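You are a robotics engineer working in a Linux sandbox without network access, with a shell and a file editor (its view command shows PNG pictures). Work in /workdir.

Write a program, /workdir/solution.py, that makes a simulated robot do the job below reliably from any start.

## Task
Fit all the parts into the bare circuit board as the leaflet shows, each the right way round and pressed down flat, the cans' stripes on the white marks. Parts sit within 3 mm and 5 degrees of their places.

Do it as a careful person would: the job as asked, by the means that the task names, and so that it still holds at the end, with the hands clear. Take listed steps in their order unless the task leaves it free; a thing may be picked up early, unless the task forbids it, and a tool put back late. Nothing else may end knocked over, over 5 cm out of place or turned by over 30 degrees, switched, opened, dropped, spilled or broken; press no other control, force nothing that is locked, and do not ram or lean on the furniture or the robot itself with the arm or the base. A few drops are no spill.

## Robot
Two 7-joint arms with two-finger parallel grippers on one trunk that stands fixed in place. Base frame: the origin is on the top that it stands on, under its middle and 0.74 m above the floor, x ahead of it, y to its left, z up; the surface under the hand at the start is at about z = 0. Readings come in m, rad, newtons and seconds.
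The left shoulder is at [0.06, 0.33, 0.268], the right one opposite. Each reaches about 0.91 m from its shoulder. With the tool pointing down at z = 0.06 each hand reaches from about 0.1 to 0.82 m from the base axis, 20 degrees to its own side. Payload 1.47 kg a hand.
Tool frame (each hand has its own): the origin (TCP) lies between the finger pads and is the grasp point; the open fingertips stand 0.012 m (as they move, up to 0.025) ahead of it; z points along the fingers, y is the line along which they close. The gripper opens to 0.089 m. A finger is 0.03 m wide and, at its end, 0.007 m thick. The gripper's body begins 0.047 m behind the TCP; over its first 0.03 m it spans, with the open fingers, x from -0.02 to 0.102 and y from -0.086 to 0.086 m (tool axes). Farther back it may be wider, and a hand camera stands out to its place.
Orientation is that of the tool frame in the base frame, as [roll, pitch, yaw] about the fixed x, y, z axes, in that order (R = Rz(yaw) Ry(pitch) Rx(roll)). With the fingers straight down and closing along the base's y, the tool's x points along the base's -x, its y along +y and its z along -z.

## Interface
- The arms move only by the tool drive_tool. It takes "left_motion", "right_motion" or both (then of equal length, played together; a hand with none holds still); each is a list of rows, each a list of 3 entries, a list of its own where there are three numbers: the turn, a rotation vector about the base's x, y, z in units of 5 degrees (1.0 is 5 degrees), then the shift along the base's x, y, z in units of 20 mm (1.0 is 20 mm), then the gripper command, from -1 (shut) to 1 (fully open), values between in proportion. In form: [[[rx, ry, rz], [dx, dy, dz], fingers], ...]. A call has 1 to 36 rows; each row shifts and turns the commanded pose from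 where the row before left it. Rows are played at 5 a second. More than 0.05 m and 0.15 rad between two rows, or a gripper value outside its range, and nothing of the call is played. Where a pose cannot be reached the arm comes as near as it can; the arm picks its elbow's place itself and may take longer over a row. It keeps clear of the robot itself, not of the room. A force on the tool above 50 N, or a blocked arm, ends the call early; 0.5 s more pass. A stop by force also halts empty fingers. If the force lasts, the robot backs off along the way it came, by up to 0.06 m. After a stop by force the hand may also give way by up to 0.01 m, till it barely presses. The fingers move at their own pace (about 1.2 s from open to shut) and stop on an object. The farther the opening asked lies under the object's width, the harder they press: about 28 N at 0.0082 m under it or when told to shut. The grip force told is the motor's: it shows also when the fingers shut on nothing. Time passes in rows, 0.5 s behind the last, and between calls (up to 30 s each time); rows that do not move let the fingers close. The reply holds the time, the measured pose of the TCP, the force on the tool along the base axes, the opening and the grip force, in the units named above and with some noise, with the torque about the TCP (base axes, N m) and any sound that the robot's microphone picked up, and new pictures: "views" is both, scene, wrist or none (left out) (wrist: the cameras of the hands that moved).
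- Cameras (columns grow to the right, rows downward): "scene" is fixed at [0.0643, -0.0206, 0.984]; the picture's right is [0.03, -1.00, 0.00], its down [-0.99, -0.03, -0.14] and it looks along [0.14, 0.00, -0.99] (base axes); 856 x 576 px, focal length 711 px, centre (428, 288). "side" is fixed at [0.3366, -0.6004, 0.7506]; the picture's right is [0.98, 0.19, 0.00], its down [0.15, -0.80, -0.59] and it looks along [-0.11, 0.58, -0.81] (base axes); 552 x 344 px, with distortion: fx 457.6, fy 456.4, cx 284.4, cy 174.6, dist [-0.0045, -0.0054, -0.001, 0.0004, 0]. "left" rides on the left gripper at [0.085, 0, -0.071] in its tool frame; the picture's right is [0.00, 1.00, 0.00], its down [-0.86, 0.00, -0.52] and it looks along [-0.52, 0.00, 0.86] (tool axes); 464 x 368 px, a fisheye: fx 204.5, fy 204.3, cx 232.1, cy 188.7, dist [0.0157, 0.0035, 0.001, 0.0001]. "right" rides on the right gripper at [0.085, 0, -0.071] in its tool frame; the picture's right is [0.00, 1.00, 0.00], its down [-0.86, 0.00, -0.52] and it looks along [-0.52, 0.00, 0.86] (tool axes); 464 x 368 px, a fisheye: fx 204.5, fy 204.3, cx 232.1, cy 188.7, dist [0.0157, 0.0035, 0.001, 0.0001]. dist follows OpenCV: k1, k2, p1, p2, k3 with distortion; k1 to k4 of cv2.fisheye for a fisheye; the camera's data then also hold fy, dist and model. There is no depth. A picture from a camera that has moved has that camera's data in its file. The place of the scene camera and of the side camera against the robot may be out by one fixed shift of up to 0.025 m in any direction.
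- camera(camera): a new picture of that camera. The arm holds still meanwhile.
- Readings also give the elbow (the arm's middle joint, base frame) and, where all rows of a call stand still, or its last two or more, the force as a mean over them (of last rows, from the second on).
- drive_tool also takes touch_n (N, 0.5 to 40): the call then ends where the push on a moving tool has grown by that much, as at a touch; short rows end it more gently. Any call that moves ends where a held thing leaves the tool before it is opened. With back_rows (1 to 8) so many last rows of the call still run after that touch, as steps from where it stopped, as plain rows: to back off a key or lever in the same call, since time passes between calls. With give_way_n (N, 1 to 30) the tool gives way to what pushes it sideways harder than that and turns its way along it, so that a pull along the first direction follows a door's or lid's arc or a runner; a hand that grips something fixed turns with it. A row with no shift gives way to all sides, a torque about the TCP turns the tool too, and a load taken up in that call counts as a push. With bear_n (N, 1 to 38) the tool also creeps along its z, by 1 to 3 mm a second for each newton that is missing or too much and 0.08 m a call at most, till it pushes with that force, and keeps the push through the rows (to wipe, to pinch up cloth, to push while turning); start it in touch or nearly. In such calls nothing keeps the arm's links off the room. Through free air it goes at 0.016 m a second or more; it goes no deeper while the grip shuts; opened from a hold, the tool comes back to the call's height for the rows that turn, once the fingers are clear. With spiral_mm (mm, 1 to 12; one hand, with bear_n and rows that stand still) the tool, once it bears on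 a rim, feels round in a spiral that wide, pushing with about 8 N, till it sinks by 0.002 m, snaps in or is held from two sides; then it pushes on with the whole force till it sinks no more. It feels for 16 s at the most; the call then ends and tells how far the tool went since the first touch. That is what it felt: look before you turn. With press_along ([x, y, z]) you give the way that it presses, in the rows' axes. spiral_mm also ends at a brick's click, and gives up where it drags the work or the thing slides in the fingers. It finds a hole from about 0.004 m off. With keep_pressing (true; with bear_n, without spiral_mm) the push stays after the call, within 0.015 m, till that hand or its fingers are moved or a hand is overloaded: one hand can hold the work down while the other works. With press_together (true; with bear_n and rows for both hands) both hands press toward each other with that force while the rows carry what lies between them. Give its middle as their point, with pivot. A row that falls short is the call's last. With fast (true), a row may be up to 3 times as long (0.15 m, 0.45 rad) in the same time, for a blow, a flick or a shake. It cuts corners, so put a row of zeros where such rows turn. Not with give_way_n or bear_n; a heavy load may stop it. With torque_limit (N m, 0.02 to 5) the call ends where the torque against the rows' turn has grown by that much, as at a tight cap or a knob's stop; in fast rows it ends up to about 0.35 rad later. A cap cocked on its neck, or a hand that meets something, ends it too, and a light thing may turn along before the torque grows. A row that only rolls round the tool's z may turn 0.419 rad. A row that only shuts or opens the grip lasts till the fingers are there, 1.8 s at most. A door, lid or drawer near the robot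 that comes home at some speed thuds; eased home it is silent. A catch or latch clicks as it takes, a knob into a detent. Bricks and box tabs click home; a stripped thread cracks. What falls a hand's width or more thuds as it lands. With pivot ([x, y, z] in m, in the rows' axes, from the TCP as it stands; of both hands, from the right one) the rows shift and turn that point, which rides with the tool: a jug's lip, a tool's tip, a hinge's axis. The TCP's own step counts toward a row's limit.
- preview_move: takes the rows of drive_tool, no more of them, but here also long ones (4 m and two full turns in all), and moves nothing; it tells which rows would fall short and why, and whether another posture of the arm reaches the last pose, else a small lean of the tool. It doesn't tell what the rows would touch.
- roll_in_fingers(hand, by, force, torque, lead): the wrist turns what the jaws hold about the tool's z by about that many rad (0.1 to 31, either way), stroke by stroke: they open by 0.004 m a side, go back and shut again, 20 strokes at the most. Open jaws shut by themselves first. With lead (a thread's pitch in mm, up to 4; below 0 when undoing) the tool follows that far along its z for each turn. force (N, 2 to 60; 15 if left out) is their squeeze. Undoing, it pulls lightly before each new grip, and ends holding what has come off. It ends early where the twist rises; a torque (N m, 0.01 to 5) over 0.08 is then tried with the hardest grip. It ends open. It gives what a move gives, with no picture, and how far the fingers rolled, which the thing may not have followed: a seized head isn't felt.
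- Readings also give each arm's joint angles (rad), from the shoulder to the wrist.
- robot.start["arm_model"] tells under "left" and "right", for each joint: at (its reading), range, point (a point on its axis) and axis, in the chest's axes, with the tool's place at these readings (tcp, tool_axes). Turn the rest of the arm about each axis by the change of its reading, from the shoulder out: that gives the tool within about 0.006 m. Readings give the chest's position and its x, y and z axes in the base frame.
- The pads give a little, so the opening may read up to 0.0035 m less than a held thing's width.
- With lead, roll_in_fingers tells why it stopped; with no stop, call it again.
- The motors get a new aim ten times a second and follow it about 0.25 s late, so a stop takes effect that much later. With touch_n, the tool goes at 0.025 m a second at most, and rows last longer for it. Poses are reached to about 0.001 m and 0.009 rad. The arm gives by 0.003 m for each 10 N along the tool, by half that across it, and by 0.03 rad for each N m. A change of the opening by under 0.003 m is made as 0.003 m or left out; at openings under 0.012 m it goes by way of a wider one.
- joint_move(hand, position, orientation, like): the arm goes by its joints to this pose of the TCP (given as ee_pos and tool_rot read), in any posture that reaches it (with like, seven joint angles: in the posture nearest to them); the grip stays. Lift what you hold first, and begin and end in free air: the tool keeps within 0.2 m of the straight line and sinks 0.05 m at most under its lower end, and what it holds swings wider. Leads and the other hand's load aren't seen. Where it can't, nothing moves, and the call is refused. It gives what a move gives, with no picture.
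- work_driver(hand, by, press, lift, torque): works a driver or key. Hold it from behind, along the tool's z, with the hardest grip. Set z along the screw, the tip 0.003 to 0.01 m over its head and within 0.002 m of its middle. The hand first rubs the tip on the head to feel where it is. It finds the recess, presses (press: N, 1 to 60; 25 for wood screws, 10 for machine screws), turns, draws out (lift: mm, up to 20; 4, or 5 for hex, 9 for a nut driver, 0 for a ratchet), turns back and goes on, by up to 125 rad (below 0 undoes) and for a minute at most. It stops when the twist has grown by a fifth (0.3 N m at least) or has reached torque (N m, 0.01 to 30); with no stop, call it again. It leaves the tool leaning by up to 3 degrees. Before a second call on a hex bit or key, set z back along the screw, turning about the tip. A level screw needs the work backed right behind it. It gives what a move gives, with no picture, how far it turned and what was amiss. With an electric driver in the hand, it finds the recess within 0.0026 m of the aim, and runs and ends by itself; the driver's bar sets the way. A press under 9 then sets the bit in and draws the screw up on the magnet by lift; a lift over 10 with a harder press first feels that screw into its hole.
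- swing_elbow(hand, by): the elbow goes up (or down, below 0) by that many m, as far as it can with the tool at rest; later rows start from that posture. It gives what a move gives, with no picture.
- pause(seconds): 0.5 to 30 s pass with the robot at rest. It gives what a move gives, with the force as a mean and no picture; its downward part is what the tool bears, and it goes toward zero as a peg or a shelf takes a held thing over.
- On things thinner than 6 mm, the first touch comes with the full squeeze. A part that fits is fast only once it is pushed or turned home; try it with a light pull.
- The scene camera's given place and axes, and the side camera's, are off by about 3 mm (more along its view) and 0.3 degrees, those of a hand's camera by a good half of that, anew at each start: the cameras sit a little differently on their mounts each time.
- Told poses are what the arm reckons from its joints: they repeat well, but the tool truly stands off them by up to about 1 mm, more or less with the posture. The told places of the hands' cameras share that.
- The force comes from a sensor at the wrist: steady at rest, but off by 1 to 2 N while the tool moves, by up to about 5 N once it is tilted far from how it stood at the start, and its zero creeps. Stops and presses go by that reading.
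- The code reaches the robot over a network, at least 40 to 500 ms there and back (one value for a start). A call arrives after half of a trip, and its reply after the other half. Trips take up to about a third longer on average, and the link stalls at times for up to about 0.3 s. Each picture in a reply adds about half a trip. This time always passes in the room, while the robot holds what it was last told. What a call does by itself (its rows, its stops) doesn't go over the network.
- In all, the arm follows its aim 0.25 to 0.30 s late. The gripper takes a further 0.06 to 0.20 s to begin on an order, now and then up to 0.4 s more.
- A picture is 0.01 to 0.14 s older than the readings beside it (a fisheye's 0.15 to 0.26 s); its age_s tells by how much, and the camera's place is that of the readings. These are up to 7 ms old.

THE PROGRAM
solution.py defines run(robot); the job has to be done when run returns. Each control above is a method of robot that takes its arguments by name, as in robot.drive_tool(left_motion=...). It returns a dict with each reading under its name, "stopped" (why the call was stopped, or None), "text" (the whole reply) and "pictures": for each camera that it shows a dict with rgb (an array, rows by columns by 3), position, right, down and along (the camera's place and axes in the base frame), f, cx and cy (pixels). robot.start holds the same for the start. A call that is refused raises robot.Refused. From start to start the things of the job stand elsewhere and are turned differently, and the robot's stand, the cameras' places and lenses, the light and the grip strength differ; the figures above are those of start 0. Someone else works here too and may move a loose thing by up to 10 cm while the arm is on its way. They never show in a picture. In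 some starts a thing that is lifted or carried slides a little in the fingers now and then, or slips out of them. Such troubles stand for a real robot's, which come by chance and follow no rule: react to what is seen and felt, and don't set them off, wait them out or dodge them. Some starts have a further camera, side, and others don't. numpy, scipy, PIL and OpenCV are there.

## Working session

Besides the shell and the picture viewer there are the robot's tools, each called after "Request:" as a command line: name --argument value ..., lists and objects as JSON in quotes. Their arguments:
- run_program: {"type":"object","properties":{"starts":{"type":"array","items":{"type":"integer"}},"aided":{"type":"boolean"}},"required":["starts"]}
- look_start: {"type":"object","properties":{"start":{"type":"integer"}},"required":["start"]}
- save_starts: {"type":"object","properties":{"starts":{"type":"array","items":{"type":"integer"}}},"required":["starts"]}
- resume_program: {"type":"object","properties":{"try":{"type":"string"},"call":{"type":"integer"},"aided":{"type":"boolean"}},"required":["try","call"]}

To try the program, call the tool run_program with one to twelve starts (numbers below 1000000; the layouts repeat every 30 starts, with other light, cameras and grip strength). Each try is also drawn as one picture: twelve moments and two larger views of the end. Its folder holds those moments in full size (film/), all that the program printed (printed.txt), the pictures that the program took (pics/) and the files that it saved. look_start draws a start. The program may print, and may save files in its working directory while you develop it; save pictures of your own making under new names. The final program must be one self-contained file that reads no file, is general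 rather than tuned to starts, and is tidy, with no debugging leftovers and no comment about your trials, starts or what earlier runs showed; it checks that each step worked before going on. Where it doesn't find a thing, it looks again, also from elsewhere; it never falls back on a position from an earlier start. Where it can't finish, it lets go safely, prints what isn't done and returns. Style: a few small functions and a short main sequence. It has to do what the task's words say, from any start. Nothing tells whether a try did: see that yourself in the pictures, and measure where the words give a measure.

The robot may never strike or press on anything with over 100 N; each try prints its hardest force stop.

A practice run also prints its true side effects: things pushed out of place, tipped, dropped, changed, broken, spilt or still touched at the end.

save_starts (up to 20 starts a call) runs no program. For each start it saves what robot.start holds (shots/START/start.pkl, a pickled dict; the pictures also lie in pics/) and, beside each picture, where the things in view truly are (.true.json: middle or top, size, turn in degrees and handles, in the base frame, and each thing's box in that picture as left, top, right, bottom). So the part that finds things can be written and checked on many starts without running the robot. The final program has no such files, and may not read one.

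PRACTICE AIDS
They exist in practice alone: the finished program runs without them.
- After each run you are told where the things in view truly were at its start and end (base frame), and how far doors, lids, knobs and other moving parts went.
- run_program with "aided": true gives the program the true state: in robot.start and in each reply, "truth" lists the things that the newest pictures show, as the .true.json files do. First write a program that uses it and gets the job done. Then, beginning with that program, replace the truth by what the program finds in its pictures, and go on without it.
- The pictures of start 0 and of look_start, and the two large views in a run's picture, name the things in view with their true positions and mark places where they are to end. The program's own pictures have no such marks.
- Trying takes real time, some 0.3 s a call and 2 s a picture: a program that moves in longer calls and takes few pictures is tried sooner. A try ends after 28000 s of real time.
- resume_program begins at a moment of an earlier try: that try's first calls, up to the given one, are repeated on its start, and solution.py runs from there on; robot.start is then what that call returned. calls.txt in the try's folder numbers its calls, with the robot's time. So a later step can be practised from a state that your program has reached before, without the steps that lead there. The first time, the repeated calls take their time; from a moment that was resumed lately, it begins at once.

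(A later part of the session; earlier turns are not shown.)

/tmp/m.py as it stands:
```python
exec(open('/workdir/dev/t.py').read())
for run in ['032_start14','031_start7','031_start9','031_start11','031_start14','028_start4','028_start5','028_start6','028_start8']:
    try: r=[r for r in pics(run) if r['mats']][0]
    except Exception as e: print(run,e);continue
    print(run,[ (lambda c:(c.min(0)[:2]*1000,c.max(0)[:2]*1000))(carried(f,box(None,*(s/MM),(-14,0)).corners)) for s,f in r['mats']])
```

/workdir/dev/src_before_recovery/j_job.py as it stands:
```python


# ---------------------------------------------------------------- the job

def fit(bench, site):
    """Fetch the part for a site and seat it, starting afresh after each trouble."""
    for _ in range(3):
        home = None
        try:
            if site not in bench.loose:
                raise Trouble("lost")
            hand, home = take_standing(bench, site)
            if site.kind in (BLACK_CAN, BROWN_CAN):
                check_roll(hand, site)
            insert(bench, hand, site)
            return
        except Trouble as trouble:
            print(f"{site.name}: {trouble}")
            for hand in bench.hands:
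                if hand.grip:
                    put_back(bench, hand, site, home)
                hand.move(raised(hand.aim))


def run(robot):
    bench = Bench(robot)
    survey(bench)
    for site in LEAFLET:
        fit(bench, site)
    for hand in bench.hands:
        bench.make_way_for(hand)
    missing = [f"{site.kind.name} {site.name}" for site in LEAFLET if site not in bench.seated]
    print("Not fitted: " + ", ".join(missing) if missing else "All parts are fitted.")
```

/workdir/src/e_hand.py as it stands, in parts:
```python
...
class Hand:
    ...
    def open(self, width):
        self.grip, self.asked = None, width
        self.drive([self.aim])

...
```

```bash
cd /workdir && diff <(cat dev/solution_047.py) solution.py | head -400
```

```text
757c757,758
< PARKED = [0.6, -0.9, -0.87, 2.2, -0.64, 1.6, -2.35]  # joint angles that turn a shoulder out of the other arm's way
---
> PARKED = np.array([0.6, -0.9, -0.87, 2.2, -0.64, 1.6, -2.35])  # joint angles that leave the other arm its way
> WRIST_BEND = 5  # the joint that bends the wrist; below zero the wrist has flipped over
877,878c878,888
<     def swing_to(self, tool, joints):
<         """Rise, and go by the joints to a high pose, in the posture nearest to some angles."""
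---
>     def pose_at(self, joints):
>         """The tool's pose at some joint angles, by the arm's model."""
>         start = self.robot.start
>         model = start["arm_model"][self.name]
>         tool = pose(model["tcp"], np.transpose(model["tool_axes"]))
>         for angle, axis, point in list(zip(joints - model["at"], model["axis"], model["point"]))[::-1]:
>             tool = nudged(tool, np.r_[0, 0, 0, angle * np.array(axis)], np.array(point))
>         return pose(start["chest position"], np.transpose(start["chest axes"])) @ tool
> 
>     def swing_to(self, tool, joints=None):
>         """Rise, and go by the joints to a high pose, in the posture nearest to some angles or else in any."""
880a891
>         posture = {} if joints is None else {"like": joints.tolist()}
882c893
<             reply = self.robot.joint_move(hand=self.name, position=place, orientation=angles, like=joints)
---
>             reply = self.robot.joint_move(hand=self.name, position=place, orientation=angles, **posture)
887a899,906
>     def unwind(self):
>         """Get from any posture to the parked one: out at the resting place, in short steps with the wrist straight."""
>         self.swing_to(self.rest)
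>         straight = np.arange(7) != WRIST_BEND
>         for start, end in itertools.pairwise([self.joints, self.joints * straight, PARKED * straight, PARKED]):
>             for joints in np.linspace(start, end, int(np.abs(end - start).max()) + 2)[1:]:
>                 self.swing_to(self.pose_at(joints), joints)
> 
889c908
<         """Take a posture with the elbow up, as far toward a goal as the arm finds a way."""
---
>         """Take a posture with the elbow up, as far toward a goal as the arm finds a way, or else the parked one."""
895c914
<                 self.swing_to(self.headed(place, heading), joints.tolist())
---
>                 self.swing_to(self.headed(place, heading), joints)
896a916
>         self.park()
899c919
<         """Go to a far pose; where a joint comes to its end on the way, start anew with the elbow up."""
---
>         """Go to a far pose; where a joint comes to its end or the wrist flips, start anew with the elbow up."""
903c923
<             if np.abs(self.joints[::2]).max() < 3:
---
>             if np.abs(self.joints[::2]).max() < 3 and self.joints[WRIST_BEND] > 0:
919c939,942
<                 self.swing_to(self.rest, PARKED)
---
>                 try:
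>                     self.swing_to(self.rest, PARKED)
>                 except Astray:
>                     self.unwind()
1233,1235c1256,1259
<     """Try the held part's pins in their holes, each time where those are likeliest after all misses so far.
<     Each aim is a pose of the tool and its odds. Whenever the pins catch, the pose and the free force are yielded."""
<     shifts = level_grid(0, 4 * MM, 0.25 * MM)
---
>     """Try the held part's pins in their holes, each time where those are likeliest after all misses so far, and
>     allowing for how the hand has drifted. Each aim is a pose of the tool and its odds. Whenever the pins catch,
>     the pose and the free force are yielded."""
>     shifts, drift = level_grid(0, 4 * MM, 0.25 * MM), np.zeros(3)
1239c1263
<         goal = pose(shifts[tuple(cell)]) @ aims[number][0]
---
>         goal = pose(shifts[tuple(cell)] - drift) @ aims[number][0]
1246a1271
>         drift[:2] = np.clip(drift + 0.5 * (tried - shifts[tuple(cell)]), -0.7 * MM, 0.7 * MM)[:2]
1305c1330
<         return {0: 1, -8: 0.05, 8: 0.05}
---
>         return {0: 1, -5: 0.05, 5: 0.05}
1313c1338,1346
< def sinks(hand, goal, unloaded, firmness):
---
> def rock(hand):
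>     """Lean on a pressed part to all sides in turn, so that pins on the rims of their holes slip in."""
>     middle = hand.aim
>     for side in (X, -X, Y, -Y):
>         if not hand.snapped:
>             hand.drive([pose(3 * MM * side) @ middle, middle], pace=4 * MM)
> 
> 
> def sinks(hand, goal, unloaded, failures):
1315c1348,1352
<     round, doesn't begin to sink under a moderate force, and is pressed no harder."""
---
>     round, doesn't begin to sink under a moderate force, and is pressed no harder, or it would slide in the fingers.
>     The buzzer slides soonest, but is low enough to be rocked."""
>     kind = hand.grip.kind
>     firmness = 14 if kind is BUZZER else (15 if kind is BLACK_CAN else 21) + min(2 * failures, 8)
>     press(hand, goal, unloaded, 7, deepest(hand))
1317a1355,1356
>     if kind is BUZZER and hand.tool[2, 3] > sunk:
>         rock(hand)
1329,1330c1368,1369
<     for count, (goal, unloaded) in enumerate(catches(hand, aims)):
<         if sinks(hand, goal, unloaded, (15 if site.kind in (BUZZER, BLACK_CAN) else 21) + min(2 * count, 8)):
---
>     for failures, (goal, unloaded) in enumerate(catches(hand, aims)):
>         if sinks(hand, goal, unloaded, failures):
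1552c1591,1593
<     """Let go safely of what is still held, and park both hands."""
---
>     """Park both hands, empty if what they hold can be laid down."""
>     with contextlib.suppress(Trouble):
>         free_hands(bench)
1554,1556c1595,1602
<         if hand.grip:
<             hand.drive([pose(-hand.aim[2, 3] * Z) @ hand.aim], pace=3 * MM, touch_n=5)
<             let_go(hand)
---
>         hand.park()
> 
> 
> def set_down(hand):
>     """Lower what a hand holds, wherever it is, till it touches, and let go."""
>     with contextlib.suppress(Trouble, hand.robot.Refused):
>         hand.drive([pose(-hand.aim[2, 3] * Z) @ hand.aim], pace=3 * MM, touch_n=5)
>         let_go(hand)
1577d1622
<             free_hands(bench)
1579a1625
>             free_hands(bench)
1596c1642,1645
<     persist(bench, "clearing away", 2, clear_away)
---
>     persist(bench, "clearing away", 3, clear_away)
>     for hand in bench.hands:
>         if hand.grip:
>             set_down(hand)
```

```bash
cd /workdir && cp solution.py dev/solution_070.py && rm -rf dev/src_070 && cp -r src dev/src_070
```

```text
(no output)
```

Request:
run_program --starts '[67,68,69,70,71,72,73,74,75,76,77,78]' --aided false

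```text
start 67: the program ran to its end; ended at 1097 s after 613 calls; force stops 1, the hardest at 50 N; side effects: none; picture: runs/070_start67/film.png
truly, at the start (base frame, m): round buzzer middle [0.198, 0.163, 0.016], turned -90.0 degrees; blue relay middle [0.198, -0.223, 0.019], turned -90.0 degrees; green terminal connector middle [0.198, 0.287, 0.02], turned -90.0 degrees; small transformer middle [0.198, 0.225, 0.02], turned -90.0 degrees; red film capacitor middle [0.198, -0.285, 0.021], turned -90.0 degrees; red film capacitor middle [0.198, -0.347, 0.021], turned -90.0 degrees; orange blade fuse middle [0.26, 0.287, 0.017], turned -90.0 degrees; orange blade fuse middle [0.26, 0.225, 0.017], turned -90.0 degrees; black can capacitor middle [0.322, 0.287, 0.024], turned -90.0 degrees; black can capacitor middle [0.322, 0.225, 0.024], turned -90.0 degrees; black can capacitor middle [0.26, 0.163, 0.024], turned -90.0 degrees; green control card middle [0.259, -0.223, 0.025], turned -90.0 degrees; heat sink middle [0.323, -0.232, 0.03], turned -90.0 degrees; heat sink middle [0.323, -0.338, 0.03], turned -90.0 degrees; copper ring inductor middle [0.26, -0.291, 0.03], turned -90.0 degrees; brown can capacitor middle [0.26, -0.347, 0.031], turned -90.0 degrees
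truly, at the end (base frame, m): round buzzer middle [0.217, -0.004, 0.022], turned -90.0 degrees; blue relay middle [0.207, -0.112, 0.025], turned -90.0 degrees; green terminal connector middle [0.207, 0.054, 0.026], turned -90.0 degrees; small transformer middle [0.207, 0.022, 0.027], turned -90.0 degrees; red film capacitor middle [0.226, -0.076, 0.027], turned -90.0 degrees; red film capacitor middle [0.203, -0.076, 0.027], turned -90.0 degrees; orange blade fuse middle [0.253, 0.054, 0.031], turned -90.0 degrees; orange blade fuse middle [0.279, 0.054, 0.031], turned -90.0 degrees; black can capacitor middle [0.237, 0.022, 0.03], turned -90.0 degrees; black can capacitor middle [0.261, 0.022, 0.03], turned -90.0 degrees; black can capacitor middle [0.286, 0.022, 0.031], turned -90.0 degrees; green control card middle [0.202, -0.034, 0.031], turned -90.0 degrees; heat sink middle [0.289, -0.026, 0.036], turned -90.0 degrees; heat sink middle [0.289, -0.094, 0.037], turned -90.0 degrees; copper ring inductor middle [0.249, -0.114, 0.036], turned -90.0 degrees; brown can capacitor middle [0.255, -0.076, 0.037], turned -90.0 degrees
All parts are fitted.

start 68: the program ran to its end; ended at 964 s after 609 calls; force stops 0; side effects: none; picture: runs/070_start68/film.png
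truly, at the start (base frame, m): round buzzer middle [0.198, 0.163, 0.016], turned -90.0 degrees; blue relay middle [0.198, -0.223, 0.019], turned -90.0 degrees; green terminal connector middle [0.198, 0.287, 0.02], turned -90.0 degrees; small transformer middle [0.198, 0.225, 0.02], turned -90.0 degrees; red film capacitor middle [0.198, -0.285, 0.021], turned -90.0 degrees; red film capacitor middle [0.198, -0.347, 0.021], turned -90.0 degrees; orange blade fuse middle [0.26, 0.287, 0.017], turned -90.0 degrees; orange blade fuse middle [0.26, 0.225, 0.017], turned -90.0 degrees; black can capacitor middle [0.322, 0.287, 0.024], turned -90.0 degrees; black can capacitor middle [0.322, 0.225, 0.024], turned -90.0 degrees; black can capacitor middle [0.26, 0.163, 0.024], turned -90.0 degrees; green control card middle [0.259, -0.223, 0.025], turned -90.0 degrees; heat sink middle [0.323, -0.232, 0.03], turned -90.0 degrees; heat sink middle [0.323, -0.338, 0.03], turned -90.0 degrees; copper ring inductor middle [0.26, -0.291, 0.03], turned -90.0 degrees; brown can capacitor middle [0.26, -0.347, 0.031], turned -90.0 degrees
truly, at the end (base frame, m): round buzzer middle [0.217, -0.004, 0.022], turned -90.0 degrees; blue relay middle [0.207, -0.112, 0.025], turned -90.0 degrees; green terminal connector middle [0.207, 0.054, 0.026], turned -90.0 degrees; small transformer middle [0.207, 0.022, 0.026], turned -90.0 degrees; red film capacitor middle [0.226, -0.076, 0.027], turned -90.0 degrees; red film capacitor middle [0.203, -0.076, 0.027], turned -90.0 degrees; orange blade fuse middle [0.253, 0.054, 0.031], turned -90.0 degrees; orange blade fuse middle [0.279, 0.054, 0.031], turned -90.0 degrees; black can capacitor middle [0.237, 0.022, 0.03], turned -90.0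 degrees; black can capacitor middle [0.261, 0.022, 0.031], turned -90.0 degrees; black can capacitor middle [0.285, 0.022, 0.03], turned -90.0 degrees; green control card middle [0.202, -0.034, 0.031], turned -90.0 degrees; heat sink middle [0.289, -0.094, 0.036], turned -90.0 degrees; heat sink middle [0.289, -0.026, 0.037], turned -90.0 degrees; copper ring inductor middle [0.249, -0.114, 0.036], turned -90.0 degrees; brown can capacitor middle [0.255, -0.076, 0.037], turned -90.0 degrees
All parts are fitted.

start 69: the program ran to its end; ended at 1128 s after 678 calls; force stops 0; side effects: none; picture: runs/070_start69/film.png
truly, at the start (base frame, m): round buzzer middle [0.198, 0.163, 0.016], turned -90.0 degrees; blue relay middle [0.198, -0.223, 0.019], turned -90.0 degrees; green terminal connector middle [0.198, 0.287, 0.02], turned -90.0 degrees; small transformer middle [0.198, 0.225, 0.02], turned -90.0 degrees; red film capacitor middle [0.198, -0.285, 0.021], turned -90.0 degrees; red film capacitor middle [0.198, -0.347, 0.021], turned -90.0 degrees; orange blade fuse middle [0.26, 0.287, 0.017], turned -90.0 degrees; orange blade fuse middle [0.26, 0.225, 0.017], turned -90.0 degrees; black can capacitor middle [0.322, 0.287, 0.024], turned -90.0 degrees; black can capacitor middle [0.322, 0.225, 0.024], turned -90.0 degrees; black can capacitor middle [0.26, 0.163, 0.024], turned -90.0 degrees; green control card middle [0.259, -0.223, 0.025], turned -90.0 degrees; heat sink middle [0.323, -0.232, 0.03], turned -90.0 degrees; heat sink middle [0.323, -0.338, 0.03], turned -90.0 degrees; copper ring inductor middle [0.26, -0.291, 0.03], turned -90.0 degrees; brown can capacitor middle [0.26, -0.347, 0.031], turned -90.0 degrees
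truly, at the end (base frame, m): round buzzer middle [0.217, -0.004, 0.022], turned -90.0 degrees; blue relay middle [0.207, -0.112, 0.025], turned -90.0 degrees; green terminal connector middle [0.207, 0.054, 0.026], turned -90.0 degrees; small transformer middle [0.207, 0.022, 0.026], turned -90.0 degrees; red film capacitor middle [0.226, -0.076, 0.028], turned -90.0 degrees; red film capacitor middle [0.203, -0.076, 0.028], turned -90.0 degrees; orange blade fuse middle [0.253, 0.054, 0.031], turned -90.0 degrees; orange blade fuse middle [0.279, 0.054, 0.031], turned -90.0 degrees; black can capacitor middle [0.237, 0.022, 0.03], turned -90.0 degrees; black can capacitor middle [0.261, 0.022, 0.03], turned -90.0 degrees; black can capacitor middle [0.285, 0.022, 0.03], turned -90.0 degrees; green control card middle [0.202, -0.034, 0.031], turned -90.0 degrees; heat sink middle [0.289, -0.026, 0.036], turned -90.0 degrees; heat sink middle [0.289, -0.094, 0.036], turned -90.0 degrees; copper ring inductor middle [0.249, -0.114, 0.036], turned -90.0 degrees; brown can capacitor middle [0.255, -0.076, 0.037], turned -90.0 degrees
heat sink Q2: the part slipped out of the fingers
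All parts are fitted.

start 70: the program ran to its end; ended at 989 s after 643 calls; force stops 0; side effects: none; picture: runs/070_start70/film.png
truly, at the start (base frame, m): round buzzer middle [0.198, 0.163, 0.016], turned -90.0 degrees; blue relay middle [0.198, -0.223, 0.019], turned -90.0 degrees; green terminal connector middle [0.198, 0.287, 0.02], turned -90.0 degrees; small transformer middle [0.198, 0.225, 0.02], turned -90.0 degrees; red film capacitor middle [0.198, -0.285, 0.021], turned -90.0 degrees; red film capacitor middle [0.198, -0.347, 0.021], turned -90.0 degrees; orange blade fuse middle [0.26, 0.287, 0.017], turned -90.0 degrees; orange blade fuse middle [0.26, 0.225, 0.017], turned -90.0 degrees; black can capacitor middle [0.322, 0.287, 0.024], turned -90.0 degrees; black can capacitor middle [0.322, 0.225, 0.024], turned -90.0 degrees; black can capacitor middle [0.26, 0.163, 0.024], turned -90.0 degrees; green control card middle [0.259, -0.223, 0.025], turned -90.0 degrees; heat sink middle [0.323, -0.232, 0.03], turned -90.0 degrees; heat sink middle [0.323, -0.338, 0.03], turned -90.0 degrees; copper ring inductor middle [0.26, -0.291, 0.03], turned -90.0 degrees; brown can capacitor middle [0.26, -0.347, 0.031], turned -90.0 degrees
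truly, at the end (base frame, m): round buzzer middle [0.217, -0.004, 0.022], turned -90.0 degrees; blue relay middle [0.207, -0.112, 0.025], turned -90.0 degrees; green terminal connector middle [0.207, 0.054, 0.026], turned -90.0 degrees; small transformer middle [0.207, 0.022, 0.026], turned -90.0 degrees; red film capacitor middle [0.226, -0.076, 0.027], turned -90.0 degrees; red film capacitor middle [0.203, -0.076, 0.027], turned -90.0 degrees; orange blade fuse middle [0.253, 0.054, 0.031], turned -90.0 degrees; orange blade fuse middle [0.279, 0.054, 0.031], turned -90.0 degrees; black can capacitor middle [0.237, 0.022, 0.03], turned -90.0 degrees; black can capacitor middle [0.261, 0.022, 0.03], turned -90.0 degrees; black can capacitor middle [0.285, 0.022, 0.031], turned -90.0 degrees; green control card middle [0.202, -0.034, 0.031], turned -90.0 degrees; heat sink middle [0.289, -0.094, 0.036], turned -90.0 degrees; heat sink middle [0.289, -0.026, 0.036], turned -90.0 degrees; copper ring inductor middle [0.249, -0.114, 0.036], turned -90.0 degrees; brown can capacitor middle [0.255, -0.076, 0.037], turned -90.0 degrees
All parts are fitted.

start 71: the program ran to its end; ended at 977 s after 684 calls; force stops 1, the hardest at 50 N; side effects: none; picture: runs/070_start71/film.png
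truly, at the start (base frame, m): round buzzer middle [0.198, 0.163, 0.016], turned -90.0 degrees; blue relay middle [0.198, -0.223, 0.019], turned -90.0 degrees; green terminal connector middle [0.198, 0.287, 0.02], turned -90.0 degrees; small transformer middle [0.198, 0.225, 0.02], turned -90.0 degrees; red film capacitor middle [0.198, -0.285, 0.021], turned -90.0 degrees; red film capacitor middle [0.198, -0.347, 0.021], turned -90.0 degrees; orange blade fuse middle [0.26, 0.287, 0.017], turned -90.0 degrees; orange blade fuse middle [0.26, 0.225, 0.017], turned -90.0 degrees; black can capacitor middle [0.322, 0.287, 0.024], turned -90.0 degrees; black can capacitor middle [0.322, 0.225, 0.024], turned -90.0 degrees; black can capacitor middle [0.26, 0.163, 0.024], turned -90.0 degrees; green control card middle [0.259, -0.223, 0.025], turned -90.0 degrees; heat sink middle [0.323, -0.232, 0.03], turned -90.0 degrees; heat sink middle [0.323, -0.338, 0.03], turned -90.0 degrees; copper ring inductor middle [0.26, -0.291, 0.03], turned -90.0 degrees; brown can capacitor middle [0.26, -0.347, 0.031], turned -90.0 degrees
truly, at the end (base frame, m): round buzzer middle [0.217, -0.004, 0.022], turned -90.0 degrees; blue relay middle [0.207, -0.112, 0.025], turned -90.0 degrees; green terminal connector middle [0.207, 0.054, 0.026], turned -90.0 degrees; small transformer middle [0.207, 0.022, 0.026], turned -90.0 degrees; red film capacitor middle [0.203, -0.076, 0.027], turned -90.0 degrees; red film capacitor middle [0.226, -0.076, 0.027], turned -90.0 degrees; orange blade fuse middle [0.253, 0.054, 0.031], turned -90.0 degrees; orange blade fuse middle [0.279, 0.054, 0.031], turned -90.0 degrees; black can capacitor middle [0.237, 0.022, 0.031], turned -90.0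 degrees; black can capacitor middle [0.261, 0.022, 0.03], turned -90.0 degrees; black can capacitor middle [0.285, 0.022, 0.03], turned -90.0 degrees; green control card middle [0.202, -0.034, 0.031], turned -90.0 degrees; heat sink middle [0.289, -0.094, 0.036], turned -90.0 degrees; heat sink middle [0.289, -0.026, 0.036], turned -90.0 degrees; copper ring inductor middle [0.249, -0.114, 0.036], turned -90.0 degrees; brown can capacitor middle [0.255, -0.076, 0.038], turned -90.0 degrees
All parts are fitted.

start 72: the program ran to its end; ended at 1318 s after 784 calls; force stops 0; side effects: none; picture: runs/070_start72/film.png
truly, at the start (base frame, m): round buzzer middle [0.198, 0.163, 0.016], turned -90.0 degrees; blue relay middle [0.198, -0.223, 0.019], turned -90.0 degrees; green terminal connector middle [0.198, 0.287, 0.02], turned -90.0 degrees; small transformer middle [0.198, 0.225, 0.02], turned -90.0 degrees; red film capacitor middle [0.198, -0.285, 0.021], turned -90.0 degrees; red film capacitor middle [0.198, -0.347, 0.021], turned -90.0 degrees; orange blade fuse middle [0.26, 0.287, 0.017], turned -90.0 degrees; orange blade fuse middle [0.26, 0.225, 0.017], turned -90.0 degrees; black can capacitor middle [0.322, 0.287, 0.024], turned -90.0 degrees; black can capacitor middle [0.322, 0.225, 0.024], turned -90.0 degrees; black can capacitor middle [0.26, 0.163, 0.024], turned -90.0 degrees; green control card middle [0.259, -0.223, 0.025], turned -90.0 degrees; heat sink middle [0.323, -0.232, 0.03], turned -90.0 degrees; heat sink middle [0.323, -0.338, 0.03], turned -90.0 degrees; copper ring inductor middle [0.26, -0.291, 0.03], turned -90.0 degrees; brown can capacitor middle [0.26, -0.347, 0.031], turned -90.0 degrees
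truly, at the end (base frame, m): round buzzer middle [0.217, -0.004, 0.022], turned -90.0 degrees; blue relay middle [0.207, -0.112, 0.025], turned -90.0 degrees; green terminal connector middle [0.207, 0.054, 0.026], turned -90.0 degrees; small transformer middle [0.207, 0.022, 0.027], turned -90.0 degrees; red film capacitor middle [0.226, -0.076, 0.027], turned -90.0 degrees; red film capacitor middle [0.203, -0.076, 0.027], turned -90.0 degrees; orange blade fuse middle [0.253, 0.054, 0.031], turned -90.0 degrees; orange blade fuse middle [0.279, 0.054, 0.031], turned -90.0 degrees; black can capacitor middle [0.237, 0.022, 0.03], turned -90.0 degrees; black can capacitor middle [0.261, 0.022, 0.031], turned -90.0 degrees; black can capacitor middle [0.286, 0.022, 0.03], turned -90.0 degrees; green control card middle [0.202, -0.034, 0.031], turned -90.0 degrees; heat sink middle [0.289, -0.094, 0.036], turned -90.0 degrees; heat sink middle [0.289, -0.026, 0.036], turned -90.0 degrees; copper ring inductor middle [0.249, -0.114, 0.036], turned -90.0 degrees; brown can capacitor middle [0.255, -0.076, 0.037], turned -90.0 degrees
relay K1: the part slipped out of the fingers
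relay K1: the part has to be laid in the open first
All parts are fitted.

start 73: the program ran to its end; ended at 979 s after 679 calls; force stops 2, the hardest at 61 N; side effects: none; picture: runs/070_start73/film.png
truly, at the start (base frame, m): round buzzer middle [0.198, 0.163, 0.016], turned -90.0 degrees; blue relay middle [0.198, -0.223, 0.019], turned -90.0 degrees; green terminal connector middle [0.198, 0.287, 0.02], turned -90.0 degrees; small transformer middle [0.198, 0.225, 0.02], turned -90.0 degrees; red film capacitor middle [0.198, -0.285, 0.021], turned -90.0 degrees; red film capacitor middle [0.198, -0.347, 0.021], turned -90.0 degrees; orange blade fuse middle [0.26, 0.287, 0.017], turned -90.0 degrees; orange blade fuse middle [0.26, 0.225, 0.017], turned -90.0 degrees; black can capacitor middle [0.322, 0.287, 0.024], turned -90.0 degrees; black can capacitor middle [0.322, 0.225, 0.024], turned -90.0 degrees; black can capacitor middle [0.26, 0.163, 0.024], turned -90.0 degrees; green control card middle [0.259, -0.223, 0.025], turned -90.0 degrees; heat sink middle [0.323, -0.232, 0.03], turned -90.0 degrees; heat sink middle [0.323, -0.338, 0.03], turned -90.0 degrees; copper ring inductor middle [0.26, -0.291, 0.03], turned -90.0 degrees; brown can capacitor middle [0.26, -0.347, 0.031], turned -90.0 degrees
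truly, at the end (base frame, m): round buzzer middle [0.217, -0.004, 0.022], turned -90.0 degrees; blue relay middle [0.207, -0.112, 0.025], turned -90.0 degrees; green terminal connector middle [0.207, 0.054, 0.026], turned -90.0 degrees; small transformer middle [0.207, 0.022, 0.026], turned -90.0 degrees; red film capacitor middle [0.226, -0.076, 0.027], turned -90.0 degrees; red film capacitor middle [0.203, -0.076, 0.027], turned -90.0 degrees; orange blade fuse middle [0.253, 0.054, 0.031], turned -90.0 degrees; orange blade fuse middle [0.279, 0.054, 0.031], turned -90.0 degrees; black can capacitor middle [0.237, 0.022, 0.03], turned -90.0 degrees; black can capacitor middle [0.261, 0.022, 0.03], turned -90.0 degrees; black can capacitor middle [0.285, 0.022, 0.03], turned -90.0 degrees; green control card middle [0.202, -0.034, 0.032], turned -90.0 degrees; heat sink middle [0.289, -0.094, 0.036], turned -90.0 degrees; heat sink middle [0.289, -0.026, 0.036], turned -90.0 degrees; copper ring inductor middle [0.249, -0.114, 0.036], turned -90.0 degrees; brown can capacitor middle [0.255, -0.076, 0.037], turned -90.0 degrees
All parts are fitted.

start 74: the program ran to its end; ended at 1638 s after 1100 calls; force stops 2, the hardest at 51 N; side effects: none; picture: runs/070_start74/film.png
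truly, at the start (base frame, m): round buzzer middle [0.198, 0.163, 0.016], turned -90.0 degrees; blue relay middle [0.198, -0.223, 0.019], turned -90.0 degrees; green terminal connector middle [0.198, 0.287, 0.02], turned -90.0 degrees; small transformer middle [0.198, 0.225, 0.02], turned -90.0 degrees; red film capacitor middle [0.198, -0.285, 0.021], turned -90.0 degrees; red film capacitor middle [0.198, -0.347, 0.021], turned -90.0 degrees; orange blade fuse middle [0.26, 0.287, 0.017], turned -90.0 degrees; orange blade fuse middle [0.26, 0.225, 0.017], turned -90.0 degrees; black can capacitor middle [0.322, 0.287, 0.024], turned -90.0 degrees; black can capacitor middle [0.322, 0.225, 0.024], turned -90.0 degrees; black can capacitor middle [0.26, 0.163, 0.024], turned -90.0 degrees; green control card middle [0.259, -0.223, 0.025], turned -90.0 degrees; heat sink middle [0.323, -0.232, 0.03], turned -90.0 degrees; heat sink middle [0.323, -0.338, 0.03], turned -90.0 degrees; copper ring inductor middle [0.26, -0.291, 0.03], turned -90.0 degrees; brown can capacitor middle [0.26, -0.347, 0.031], turned -90.0 degrees
truly, at the end (base frame, m): round buzzer middle [0.217, -0.004, 0.022], turned -90.0 degrees; blue relay middle [0.207, -0.112, 0.025], turned -90.0 degrees; green terminal connector middle [0.207, 0.054, 0.026], turned -90.0 degrees; small transformer middle [0.207, 0.022, 0.026], turned -90.0 degrees; red film capacitor middle [0.226, -0.076, 0.027], turned -90.0 degrees; red film capacitor middle [0.203, -0.076, 0.027], turned -90.0 degrees; orange blade fuse middle [0.253, 0.054, 0.031], turned -90.0 degrees; orange blade fuse middle [0.279, 0.054, 0.031], turned -90.0 degrees; black can capacitor middle [0.237, 0.022, 0.031], turned -90.0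 degrees; black can capacitor middle [0.261, 0.022, 0.03], turned -90.0 degrees; black can capacitor middle [0.285, 0.022, 0.031], turned -90.0 degrees; green control card middle [0.202, -0.034, 0.031], turned -90.0 degrees; heat sink middle [0.289, -0.094, 0.036], turned -90.0 degrees; heat sink middle [0.289, -0.026, 0.036], turned -90.0 degrees; copper ring inductor middle [0.249, -0.114, 0.036], turned -90.0 degrees; brown can capacitor middle [0.255, -0.076, 0.037], turned -90.0 degrees
buzzer BZ: the part was not heard to go home
buzzer BZ: the part was not heard to go home
All parts are fitted.

start 75: the program ran to its end; ended at 1122 s after 628 calls; force stops 0; side effects: none; picture: runs/070_start75/film.png
truly, at the start (base frame, m): round buzzer middle [0.198, 0.163, 0.016], turned -90.0 degrees; blue relay middle [0.198, -0.223, 0.019], turned -90.0 degrees; green terminal connector middle [0.198, 0.287, 0.02], turned -90.0 degrees; small transformer middle [0.198, 0.225, 0.02], turned -90.0 degrees; red film capacitor middle [0.198, -0.285, 0.021], turned -90.0 degrees; red film capacitor middle [0.198, -0.347, 0.021], turned -90.0 degrees; orange blade fuse middle [0.26, 0.287, 0.017], turned -90.0 degrees; orange blade fuse middle [0.26, 0.225, 0.017], turned -90.0 degrees; black can capacitor middle [0.322, 0.287, 0.024], turned -90.0 degrees; black can capacitor middle [0.322, 0.225, 0.024], turned -90.0 degrees; black can capacitor middle [0.26, 0.163, 0.024], turned -90.0 degrees; green control card middle [0.259, -0.223, 0.025], turned -90.0 degrees; heat sink middle [0.323, -0.232, 0.03], turned -90.0 degrees; heat sink middle [0.323, -0.338, 0.03], turned -90.0 degrees; copper ring inductor middle [0.26, -0.291, 0.03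], turned -90.0 degrees; brown can capacitor middle [0.26, -0.347, 0.031], turned -90.0 degrees
truly, at the end (base frame, m): round buzzer middle [0.217, -0.004, 0.023], turned -90.0 degrees; blue relay middle [0.207, -0.112, 0.025], turned -90.0 degrees; green terminal connector middle [0.207, 0.054, 0.026], turned -90.0 degrees; small transformer middle [0.207, 0.022, 0.026], turned -90.0 degrees; red film capacitor middle [0.226, -0.076, 0.027], turned -90.0 degrees; red film capacitor middle [0.203, -0.076, 0.027], turned -90.0 degrees; orange blade fuse middle [0.253, 0.054, 0.031], turned -90.0 degrees; orange blade fuse middle [0.279, 0.054, 0.031], turned -90.0 degrees; black can capacitor middle [0.237, 0.022, 0.03], turned -90.0 degrees; black can capacitor middle [0.261, 0.022, 0.03], turned -90.0 degrees; black can capacitor middle [0.285, 0.022, 0.03], turned -90.0 degrees; green control card middle [0.202, -0.034, 0.031], turned -90.0 degrees; heat sink middle [0.289, -0.094, 0.036], turned -90.0 degrees; heat sink middle [0.289, -0.026, 0.036], turned -90.0 degrees; copper ring inductor middle [0.249, -0.114, 0.036], turned -90.0 degrees; brown can capacitor middle [0.255, -0.076, 0.037], turned -90.0 degrees
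All parts are fitted.

start 76: the program ran to its end; ended at 982 s after 627 calls; force stops 0; side effects: none; picture: runs/070_start76/film.png
truly, at the start (base frame, m): round buzzer middle [0.198, 0.163, 0.016], turned -90.0 degrees; blue relay middle [0.198, -0.223, 0.019], turned -90.0 degrees; green terminal connector middle [0.198, 0.287, 0.02], turned -90.0 degrees; small transformer middle [0.198, 0.225, 0.02], turned -90.0 degrees; red film capacitor middle [0.198, -0.285, 0.021], turned -90.0 degrees; red film capacitor middle [0.198, -0.347, 0.021], turned -90.0 degrees; orange blade fuse middle [0.26, 0.287, 0.017], turned -90.0 degrees; orange blade fuse middle [0.26, 0.225, 0.017], turned -90.0 degrees; black can capacitor middle [0.322, 0.287, 0.024], turned -90.0 degrees; black can capacitor middle [0.322, 0.225, 0.024], turned -90.0 degrees; black can capacitor middle [0.26, 0.163, 0.024], turned -90.0 degrees; green control card middle [0.259, -0.223, 0.025], turned -90.0 degrees; heat sink middle [0.323, -0.232, 0.03], turned -90.0 degrees; heat sink middle [0.323, -0.338, 0.03], turned -90.0 degrees; copper ring inductor middle [0.26, -0.291, 0.03], turned -90.0 degrees; brown can capacitor middle [0.26, -0.347, 0.031], turned -90.0 degrees
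truly, at the end (base frame, m): round buzzer middle [0.217, -0.004, 0.022], turned -90.0 degrees; blue relay middle [0.207, -0.112, 0.025], turned -90.0 degrees; green terminal connector middle [0.207, 0.054, 0.026], turned -90.0 degrees; small transformer middle [0.207, 0.022, 0.026], turned -90.0 degrees; red film capacitor middle [0.203, -0.076, 0.027], turned -90.0 degrees; red film capacitor middle [0.226, -0.076, 0.027], turned -90.0 degrees; orange blade fuse middle [0.253, 0.054, 0.031], turned -90.0 degrees; orange blade fuse middle [0.279, 0.054, 0.031], turned -90.0 degrees; black can capacitor middle [0.237, 0.022, 0.03], turned -90.0 degrees; black can capacitor middle [0.261, 0.022, 0.03], turned -90.0 degrees; black can capacitor middle [0.285, 0.022, 0.03], turned -90.0 degrees; green control card middle [0.202, -0.034, 0.031], turned -90.0 degrees; heat sink middle [0.289, -0.094, 0.036], turned -90.0 degrees; heat sink middle [0.289, -0.026, 0.036], turned -90.0 degrees; copper ring inductor middle [0.249, -0.114, 0.036], turned -90.0 degrees; brown can capacitor middle [0.255, -0.076, 0.037], turned -90.0 degrees
All parts are fitted.

start 77: the program ran to its end; ended at 966 s after 635 calls; force stops 0; side effects: none; picture: runs/070_start77/film.png
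truly, at the start (base frame, m): round buzzer middle [0.198, 0.163, 0.016], turned -90.0 degrees; blue relay middle [0.198, -0.223, 0.019], turned -90.0 degrees; green terminal connector middle [0.198, 0.287, 0.02], turned -90.0 degrees; small transformer middle [0.198, 0.225, 0.02], turned -90.0 degrees; red film capacitor middle [0.198, -0.285, 0.021], turned -90.0 degrees; red film capacitor middle [0.198, -0.347, 0.021], turned -90.0 degrees; orange blade fuse middle [0.26, 0.287, 0.017], turned -90.0 degrees; orange blade fuse middle [0.26, 0.225, 0.017], turned -90.0 degrees; black can capacitor middle [0.322, 0.287, 0.024], turned -90.0 degrees; black can capacitor middle [0.322, 0.225, 0.024], turned -90.0 degrees; black can capacitor middle [0.26, 0.163, 0.024], turned -90.0 degrees; green control card middle [0.259, -0.223, 0.025], turned -90.0 degrees; heat sink middle [0.323, -0.232, 0.03], turned -90.0 degrees; heat sink middle [0.323, -0.338, 0.03], turned -90.0 degrees; copper ring inductor middle [0.26, -0.291, 0.03], turned -90.0 degrees; brown can capacitor middle [0.26, -0.347, 0.031], turned -90.0 degrees
truly, at the end (base frame, m): round buzzer middle [0.217, -0.004, 0.022], turned -90.0 degrees; blue relay middle [0.207, -0.112, 0.025], turned -90.0 degrees; green terminal connector middle [0.207, 0.054, 0.026], turned -90.0 degrees; small transformer middle [0.207, 0.022, 0.026], turned -90.0 degrees; red film capacitor middle [0.226, -0.076, 0.027], turned -90.0 degrees; red film capacitor middle [0.203, -0.076, 0.027], turned -90.0 degrees; orange blade fuse middle [0.253, 0.054, 0.031], turned -90.0 degrees; orange blade fuse middle [0.279, 0.054, 0.031], turned -90.0 degrees; black can capacitor middle [0.237, 0.022, 0.03], turned -90.0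 degrees; black can capacitor middle [0.261, 0.022, 0.03], turned -90.0 degrees; black can capacitor middle [0.285, 0.022, 0.03], turned -90.0 degrees; green control card middle [0.202, -0.034, 0.031], turned -90.0 degrees; heat sink middle [0.289, -0.094, 0.037], turned -90.0 degrees; heat sink middle [0.289, -0.026, 0.036], turned -90.0 degrees; copper ring inductor middle [0.249, -0.114, 0.036], turned -90.0 degrees; brown can capacitor middle [0.255, -0.076, 0.037], turned -90.0 degrees
All parts are fitted.

start 78: the program ran to its end; ended at 1081 s after 620 calls; force stops 0; side effects: none; picture: runs/070_start78/film.png
truly, at the start (base frame, m): round buzzer middle [0.198, 0.163, 0.016], turned -90.0 degrees; blue relay middle [0.198, -0.223, 0.019], turned -90.0 degrees; green terminal connector middle [0.198, 0.287, 0.02], turned -90.0 degrees; small transformer middle [0.198, 0.225, 0.02], turned -90.0 degrees; red film capacitor middle [0.198, -0.285, 0.021], turned -90.0 degrees; red film capacitor middle [0.198, -0.347, 0.021], turned -90.0 degrees; orange blade fuse middle [0.26, 0.287, 0.017], turned -90.0 degrees; orange blade fuse middle [0.26, 0.225, 0.017], turned -90.0 degrees; black can capacitor middle [0.322, 0.287, 0.024], turned -90.0 degrees; black can capacitor middle [0.322, 0.225, 0.024], turned -90.0 degrees; black can capacitor middle [0.26, 0.163, 0.024], turned -90.0 degrees; green control card middle [0.259, -0.223, 0.025], turned -90.0 degrees; heat sink middle [0.323, -0.232, 0.03], turned -90.0 degrees; heat sink middle [0.323, -0.338, 0.03], turned -90.0 degrees; copper ring inductor middle [0.26, -0.291, 0.03], turned -90.0 degrees; brown can capacitor middle [0.26, -0.347, 0.031], turned -90.0 degrees
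truly, at the end (base frame, m): round buzzer middle [0.217, -0.004, 0.023], turned -90.0 degrees; blue relay middle [0.207, -0.112, 0.025], turned -90.0 degrees; green terminal connector middle [0.207, 0.054, 0.027], turned -90.0 degrees; small transformer middle [0.207, 0.022, 0.027], turned -90.0 degrees; red film capacitor middle [0.226, -0.076, 0.027], turned -90.0 degrees; red film capacitor middle [0.203, -0.076, 0.027], turned -90.0 degrees; orange blade fuse middle [0.253, 0.054, 0.031], turned -90.0 degrees; orange blade fuse middle [0.279, 0.054, 0.031], turned -90.0 degrees; black can capacitor middle [0.237, 0.022, 0.03], turned -90.0 degrees; black can capacitor middle [0.261, 0.022, 0.03], turned -90.0 degrees; black can capacitor middle [0.285, 0.022, 0.03], turned -90.0 degrees; green control card middle [0.202, -0.034, 0.031], turned -90.0 degrees; heat sink middle [0.289, -0.094, 0.036], turned -90.0 degrees; heat sink middle [0.289, -0.026, 0.036], turned -90.0 degrees; copper ring inductor middle [0.249, -0.114, 0.036], turned -90.0 degrees; brown can capacitor middle [0.255, -0.076, 0.037], turned -90.0 degrees
All parts are fitted.
```

```bash
cd /workdir && cat v/m.py; ls runs/070_start67 runs/070_start67/film; python -c "
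from PIL import Image
import glob
for f in sorted(glob.glob('runs/070_start67/film/*'))[-4:]: print(f, Image.open(f).size)
"; ls runs/070_start67/pics | tail -6
```

```text
import sys,cv2,numpy as np
# montage: out cols scale files...
out,cols,sc=sys.argv[1],int(sys.argv[2]),float(sys.argv[3])
ims=[cv2.imread(f) for f in sys.argv[4:]]
ims=[cv2.resize(i,None,fx=sc,fy=sc,interpolation=cv2.INTER_CUBIC if sc>1 else cv2.INTER_AREA) for i in ims]
h=max(i.shape[0] for i in ims);w=max(i.shape[1] for i in ims)
rows=-(-len(ims)//cols)
M=np.zeros((rows*h,cols*w,3),np.uint8)
for k,i in enumerate(ims): M[k//cols*h:k//cols*h+i.shape[0],k%cols*w:k%cols*w+i.shape[1]]=i
cv2.imwrite(out,M)
runs/070_start67:
calls.txt
film
film.png
pics
printed.txt
solution.py

runs/070_start67/film:
00_0s.png
01_35s.png
02_75s.png
03_115s.png
04_182s.png
05_253s.png
06_357s.png
07_491s.png
08_677s.png
09_797s.png
10_939s.png
11_1097s.png
runs/070_start67/film/08_677s.png (640, 400)
runs/070_start67/film/09_797s.png (640, 400)
runs/070_start67/film/10_939s.png (640, 400)
runs/070_start67/film/11_1097s.png (640, 400)
591_left.json
591_left.png
614_left.json
614_left.png
645_left.json
645_left.png
```

View /workdir/runs/070_start74/film.png

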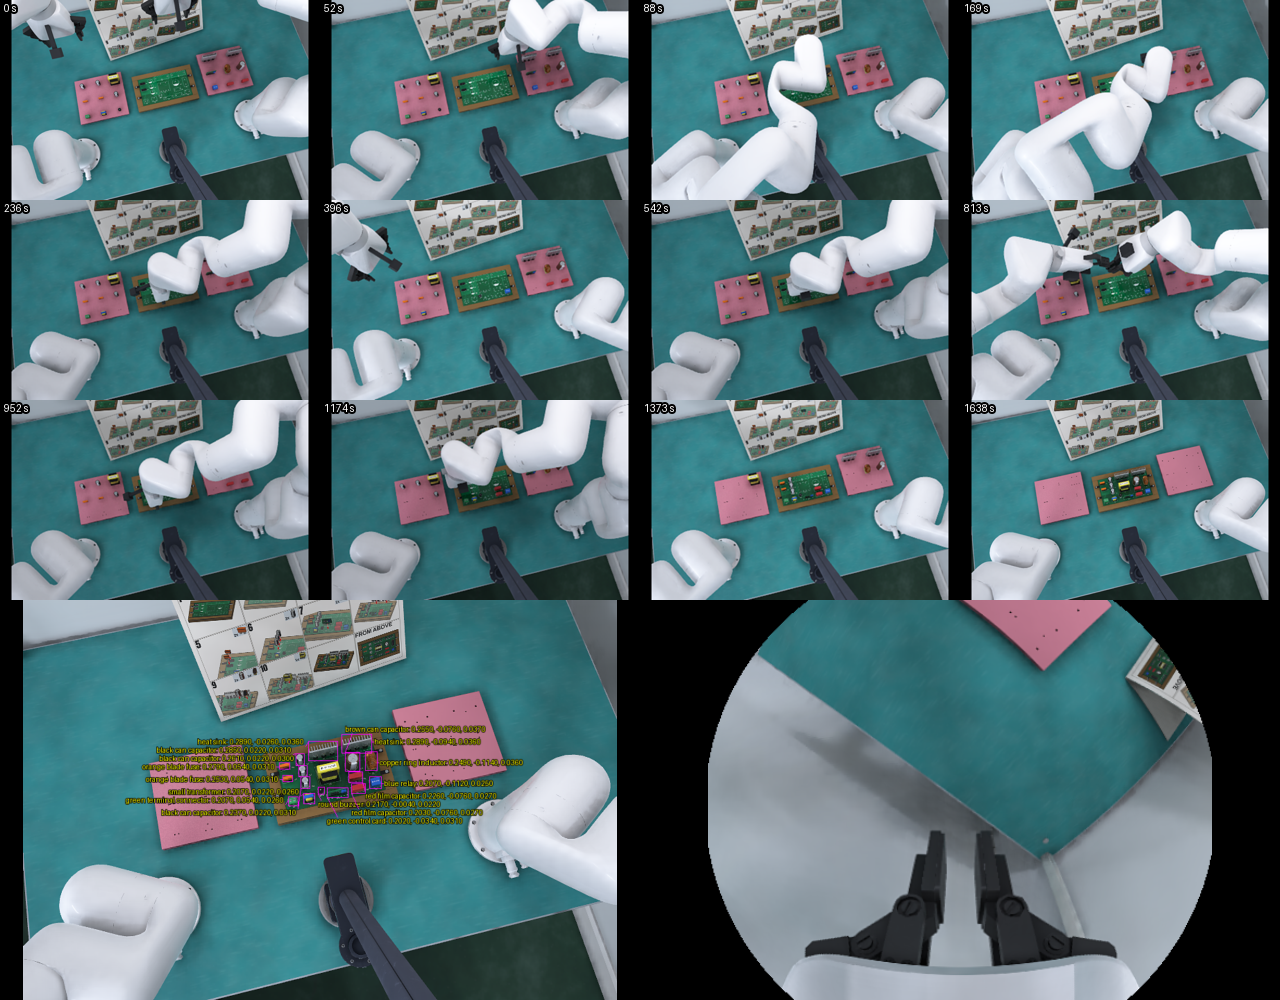

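```bash
cd /workdir && python - <<'E'
import cv2,glob,numpy as np
ims=[]
for s in range(67,79):
    f=glob.glob(f'runs/070_start{s}/film/11_*.png')[0]
    im=cv2.imread(f)
    # locate the board by the pink pads
    hsv=cv2.cvtColor(im,cv2.COLOR_BGR2HSV)
    m=((hsv[...,0]>150)|(hsv[...,0]<5))&(hsv[...,1]>50)&(hsv[...,2]>110)
    m=cv2.morphologyEx(m.astype(np.uint8),cv2.MORPH_OPEN,np.ones((7,7),np.uint8))
    ys,xs=np.nonzero(m); cx,cy=int(xs.mean()),int(ys.mean())
    c=im[max(cy-55,0):cy+55,max(cx-80,0):cx+80]
    c=cv2.resize(c,(480,330),interpolation=cv2.INTER_CUBIC)
    cv2.putText(c,str(s),(5,22),0,.8,(255,255,255),2)
    ims.append(c)
M=np.vstack([np.hstack(ims[i:i+3]) for i in range(0,12,3)])
cv2.imwrite('v/end070.png',M)
E
sed -n '/^def fit_all\|^def run\|^def persist/,$p' src/j_job.py | head -120; wc -l runs/070_start74/calls.txt; head -3 runs/070_start74/calls.txt | cut -c1-250
```

```text
def persist(bench, title, tries, step, *arguments):
    """Do a step, afresh after each trouble, and tell whether it was done."""
    vain_searches = 0
    for attempt in range(tries):
        try:
            if attempt % 3 == 2:
                clear_away(bench)
            free_hands(bench)
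            step(bench, *arguments)
            return True
        except (Trouble, ValueError, bench.hands[0].robot.Refused) as trouble:
            print(f"{title}: {trouble}")
            vain_searches += isinstance(trouble, Missing)
            if vain_searches == 3:
                break
    return False


def run(robot):
    bench = Bench(robot)
    if persist(bench, "survey", 3, survey):
        for site in LEAFLET:
            bench.left_at = None
            persist(bench, f"{site.kind.name} {site.name}", 15, fit, site)
    persist(bench, "clearing away", 3, clear_away)
    for hand in bench.hands:
        if hand.grip:
            set_down(hand)
    missing = [f"{site.kind.name} {site.name}" for site in LEAFLET if site not in bench.seated]
    print("Not fitted: " + ", ".join(missing) if missing else "All parts are fitted.")
1100 runs/070_start74/calls.txt
1 3.0 s drive_tool
2 5.5 s drive_tool
3 6.8 s drive_tool
```

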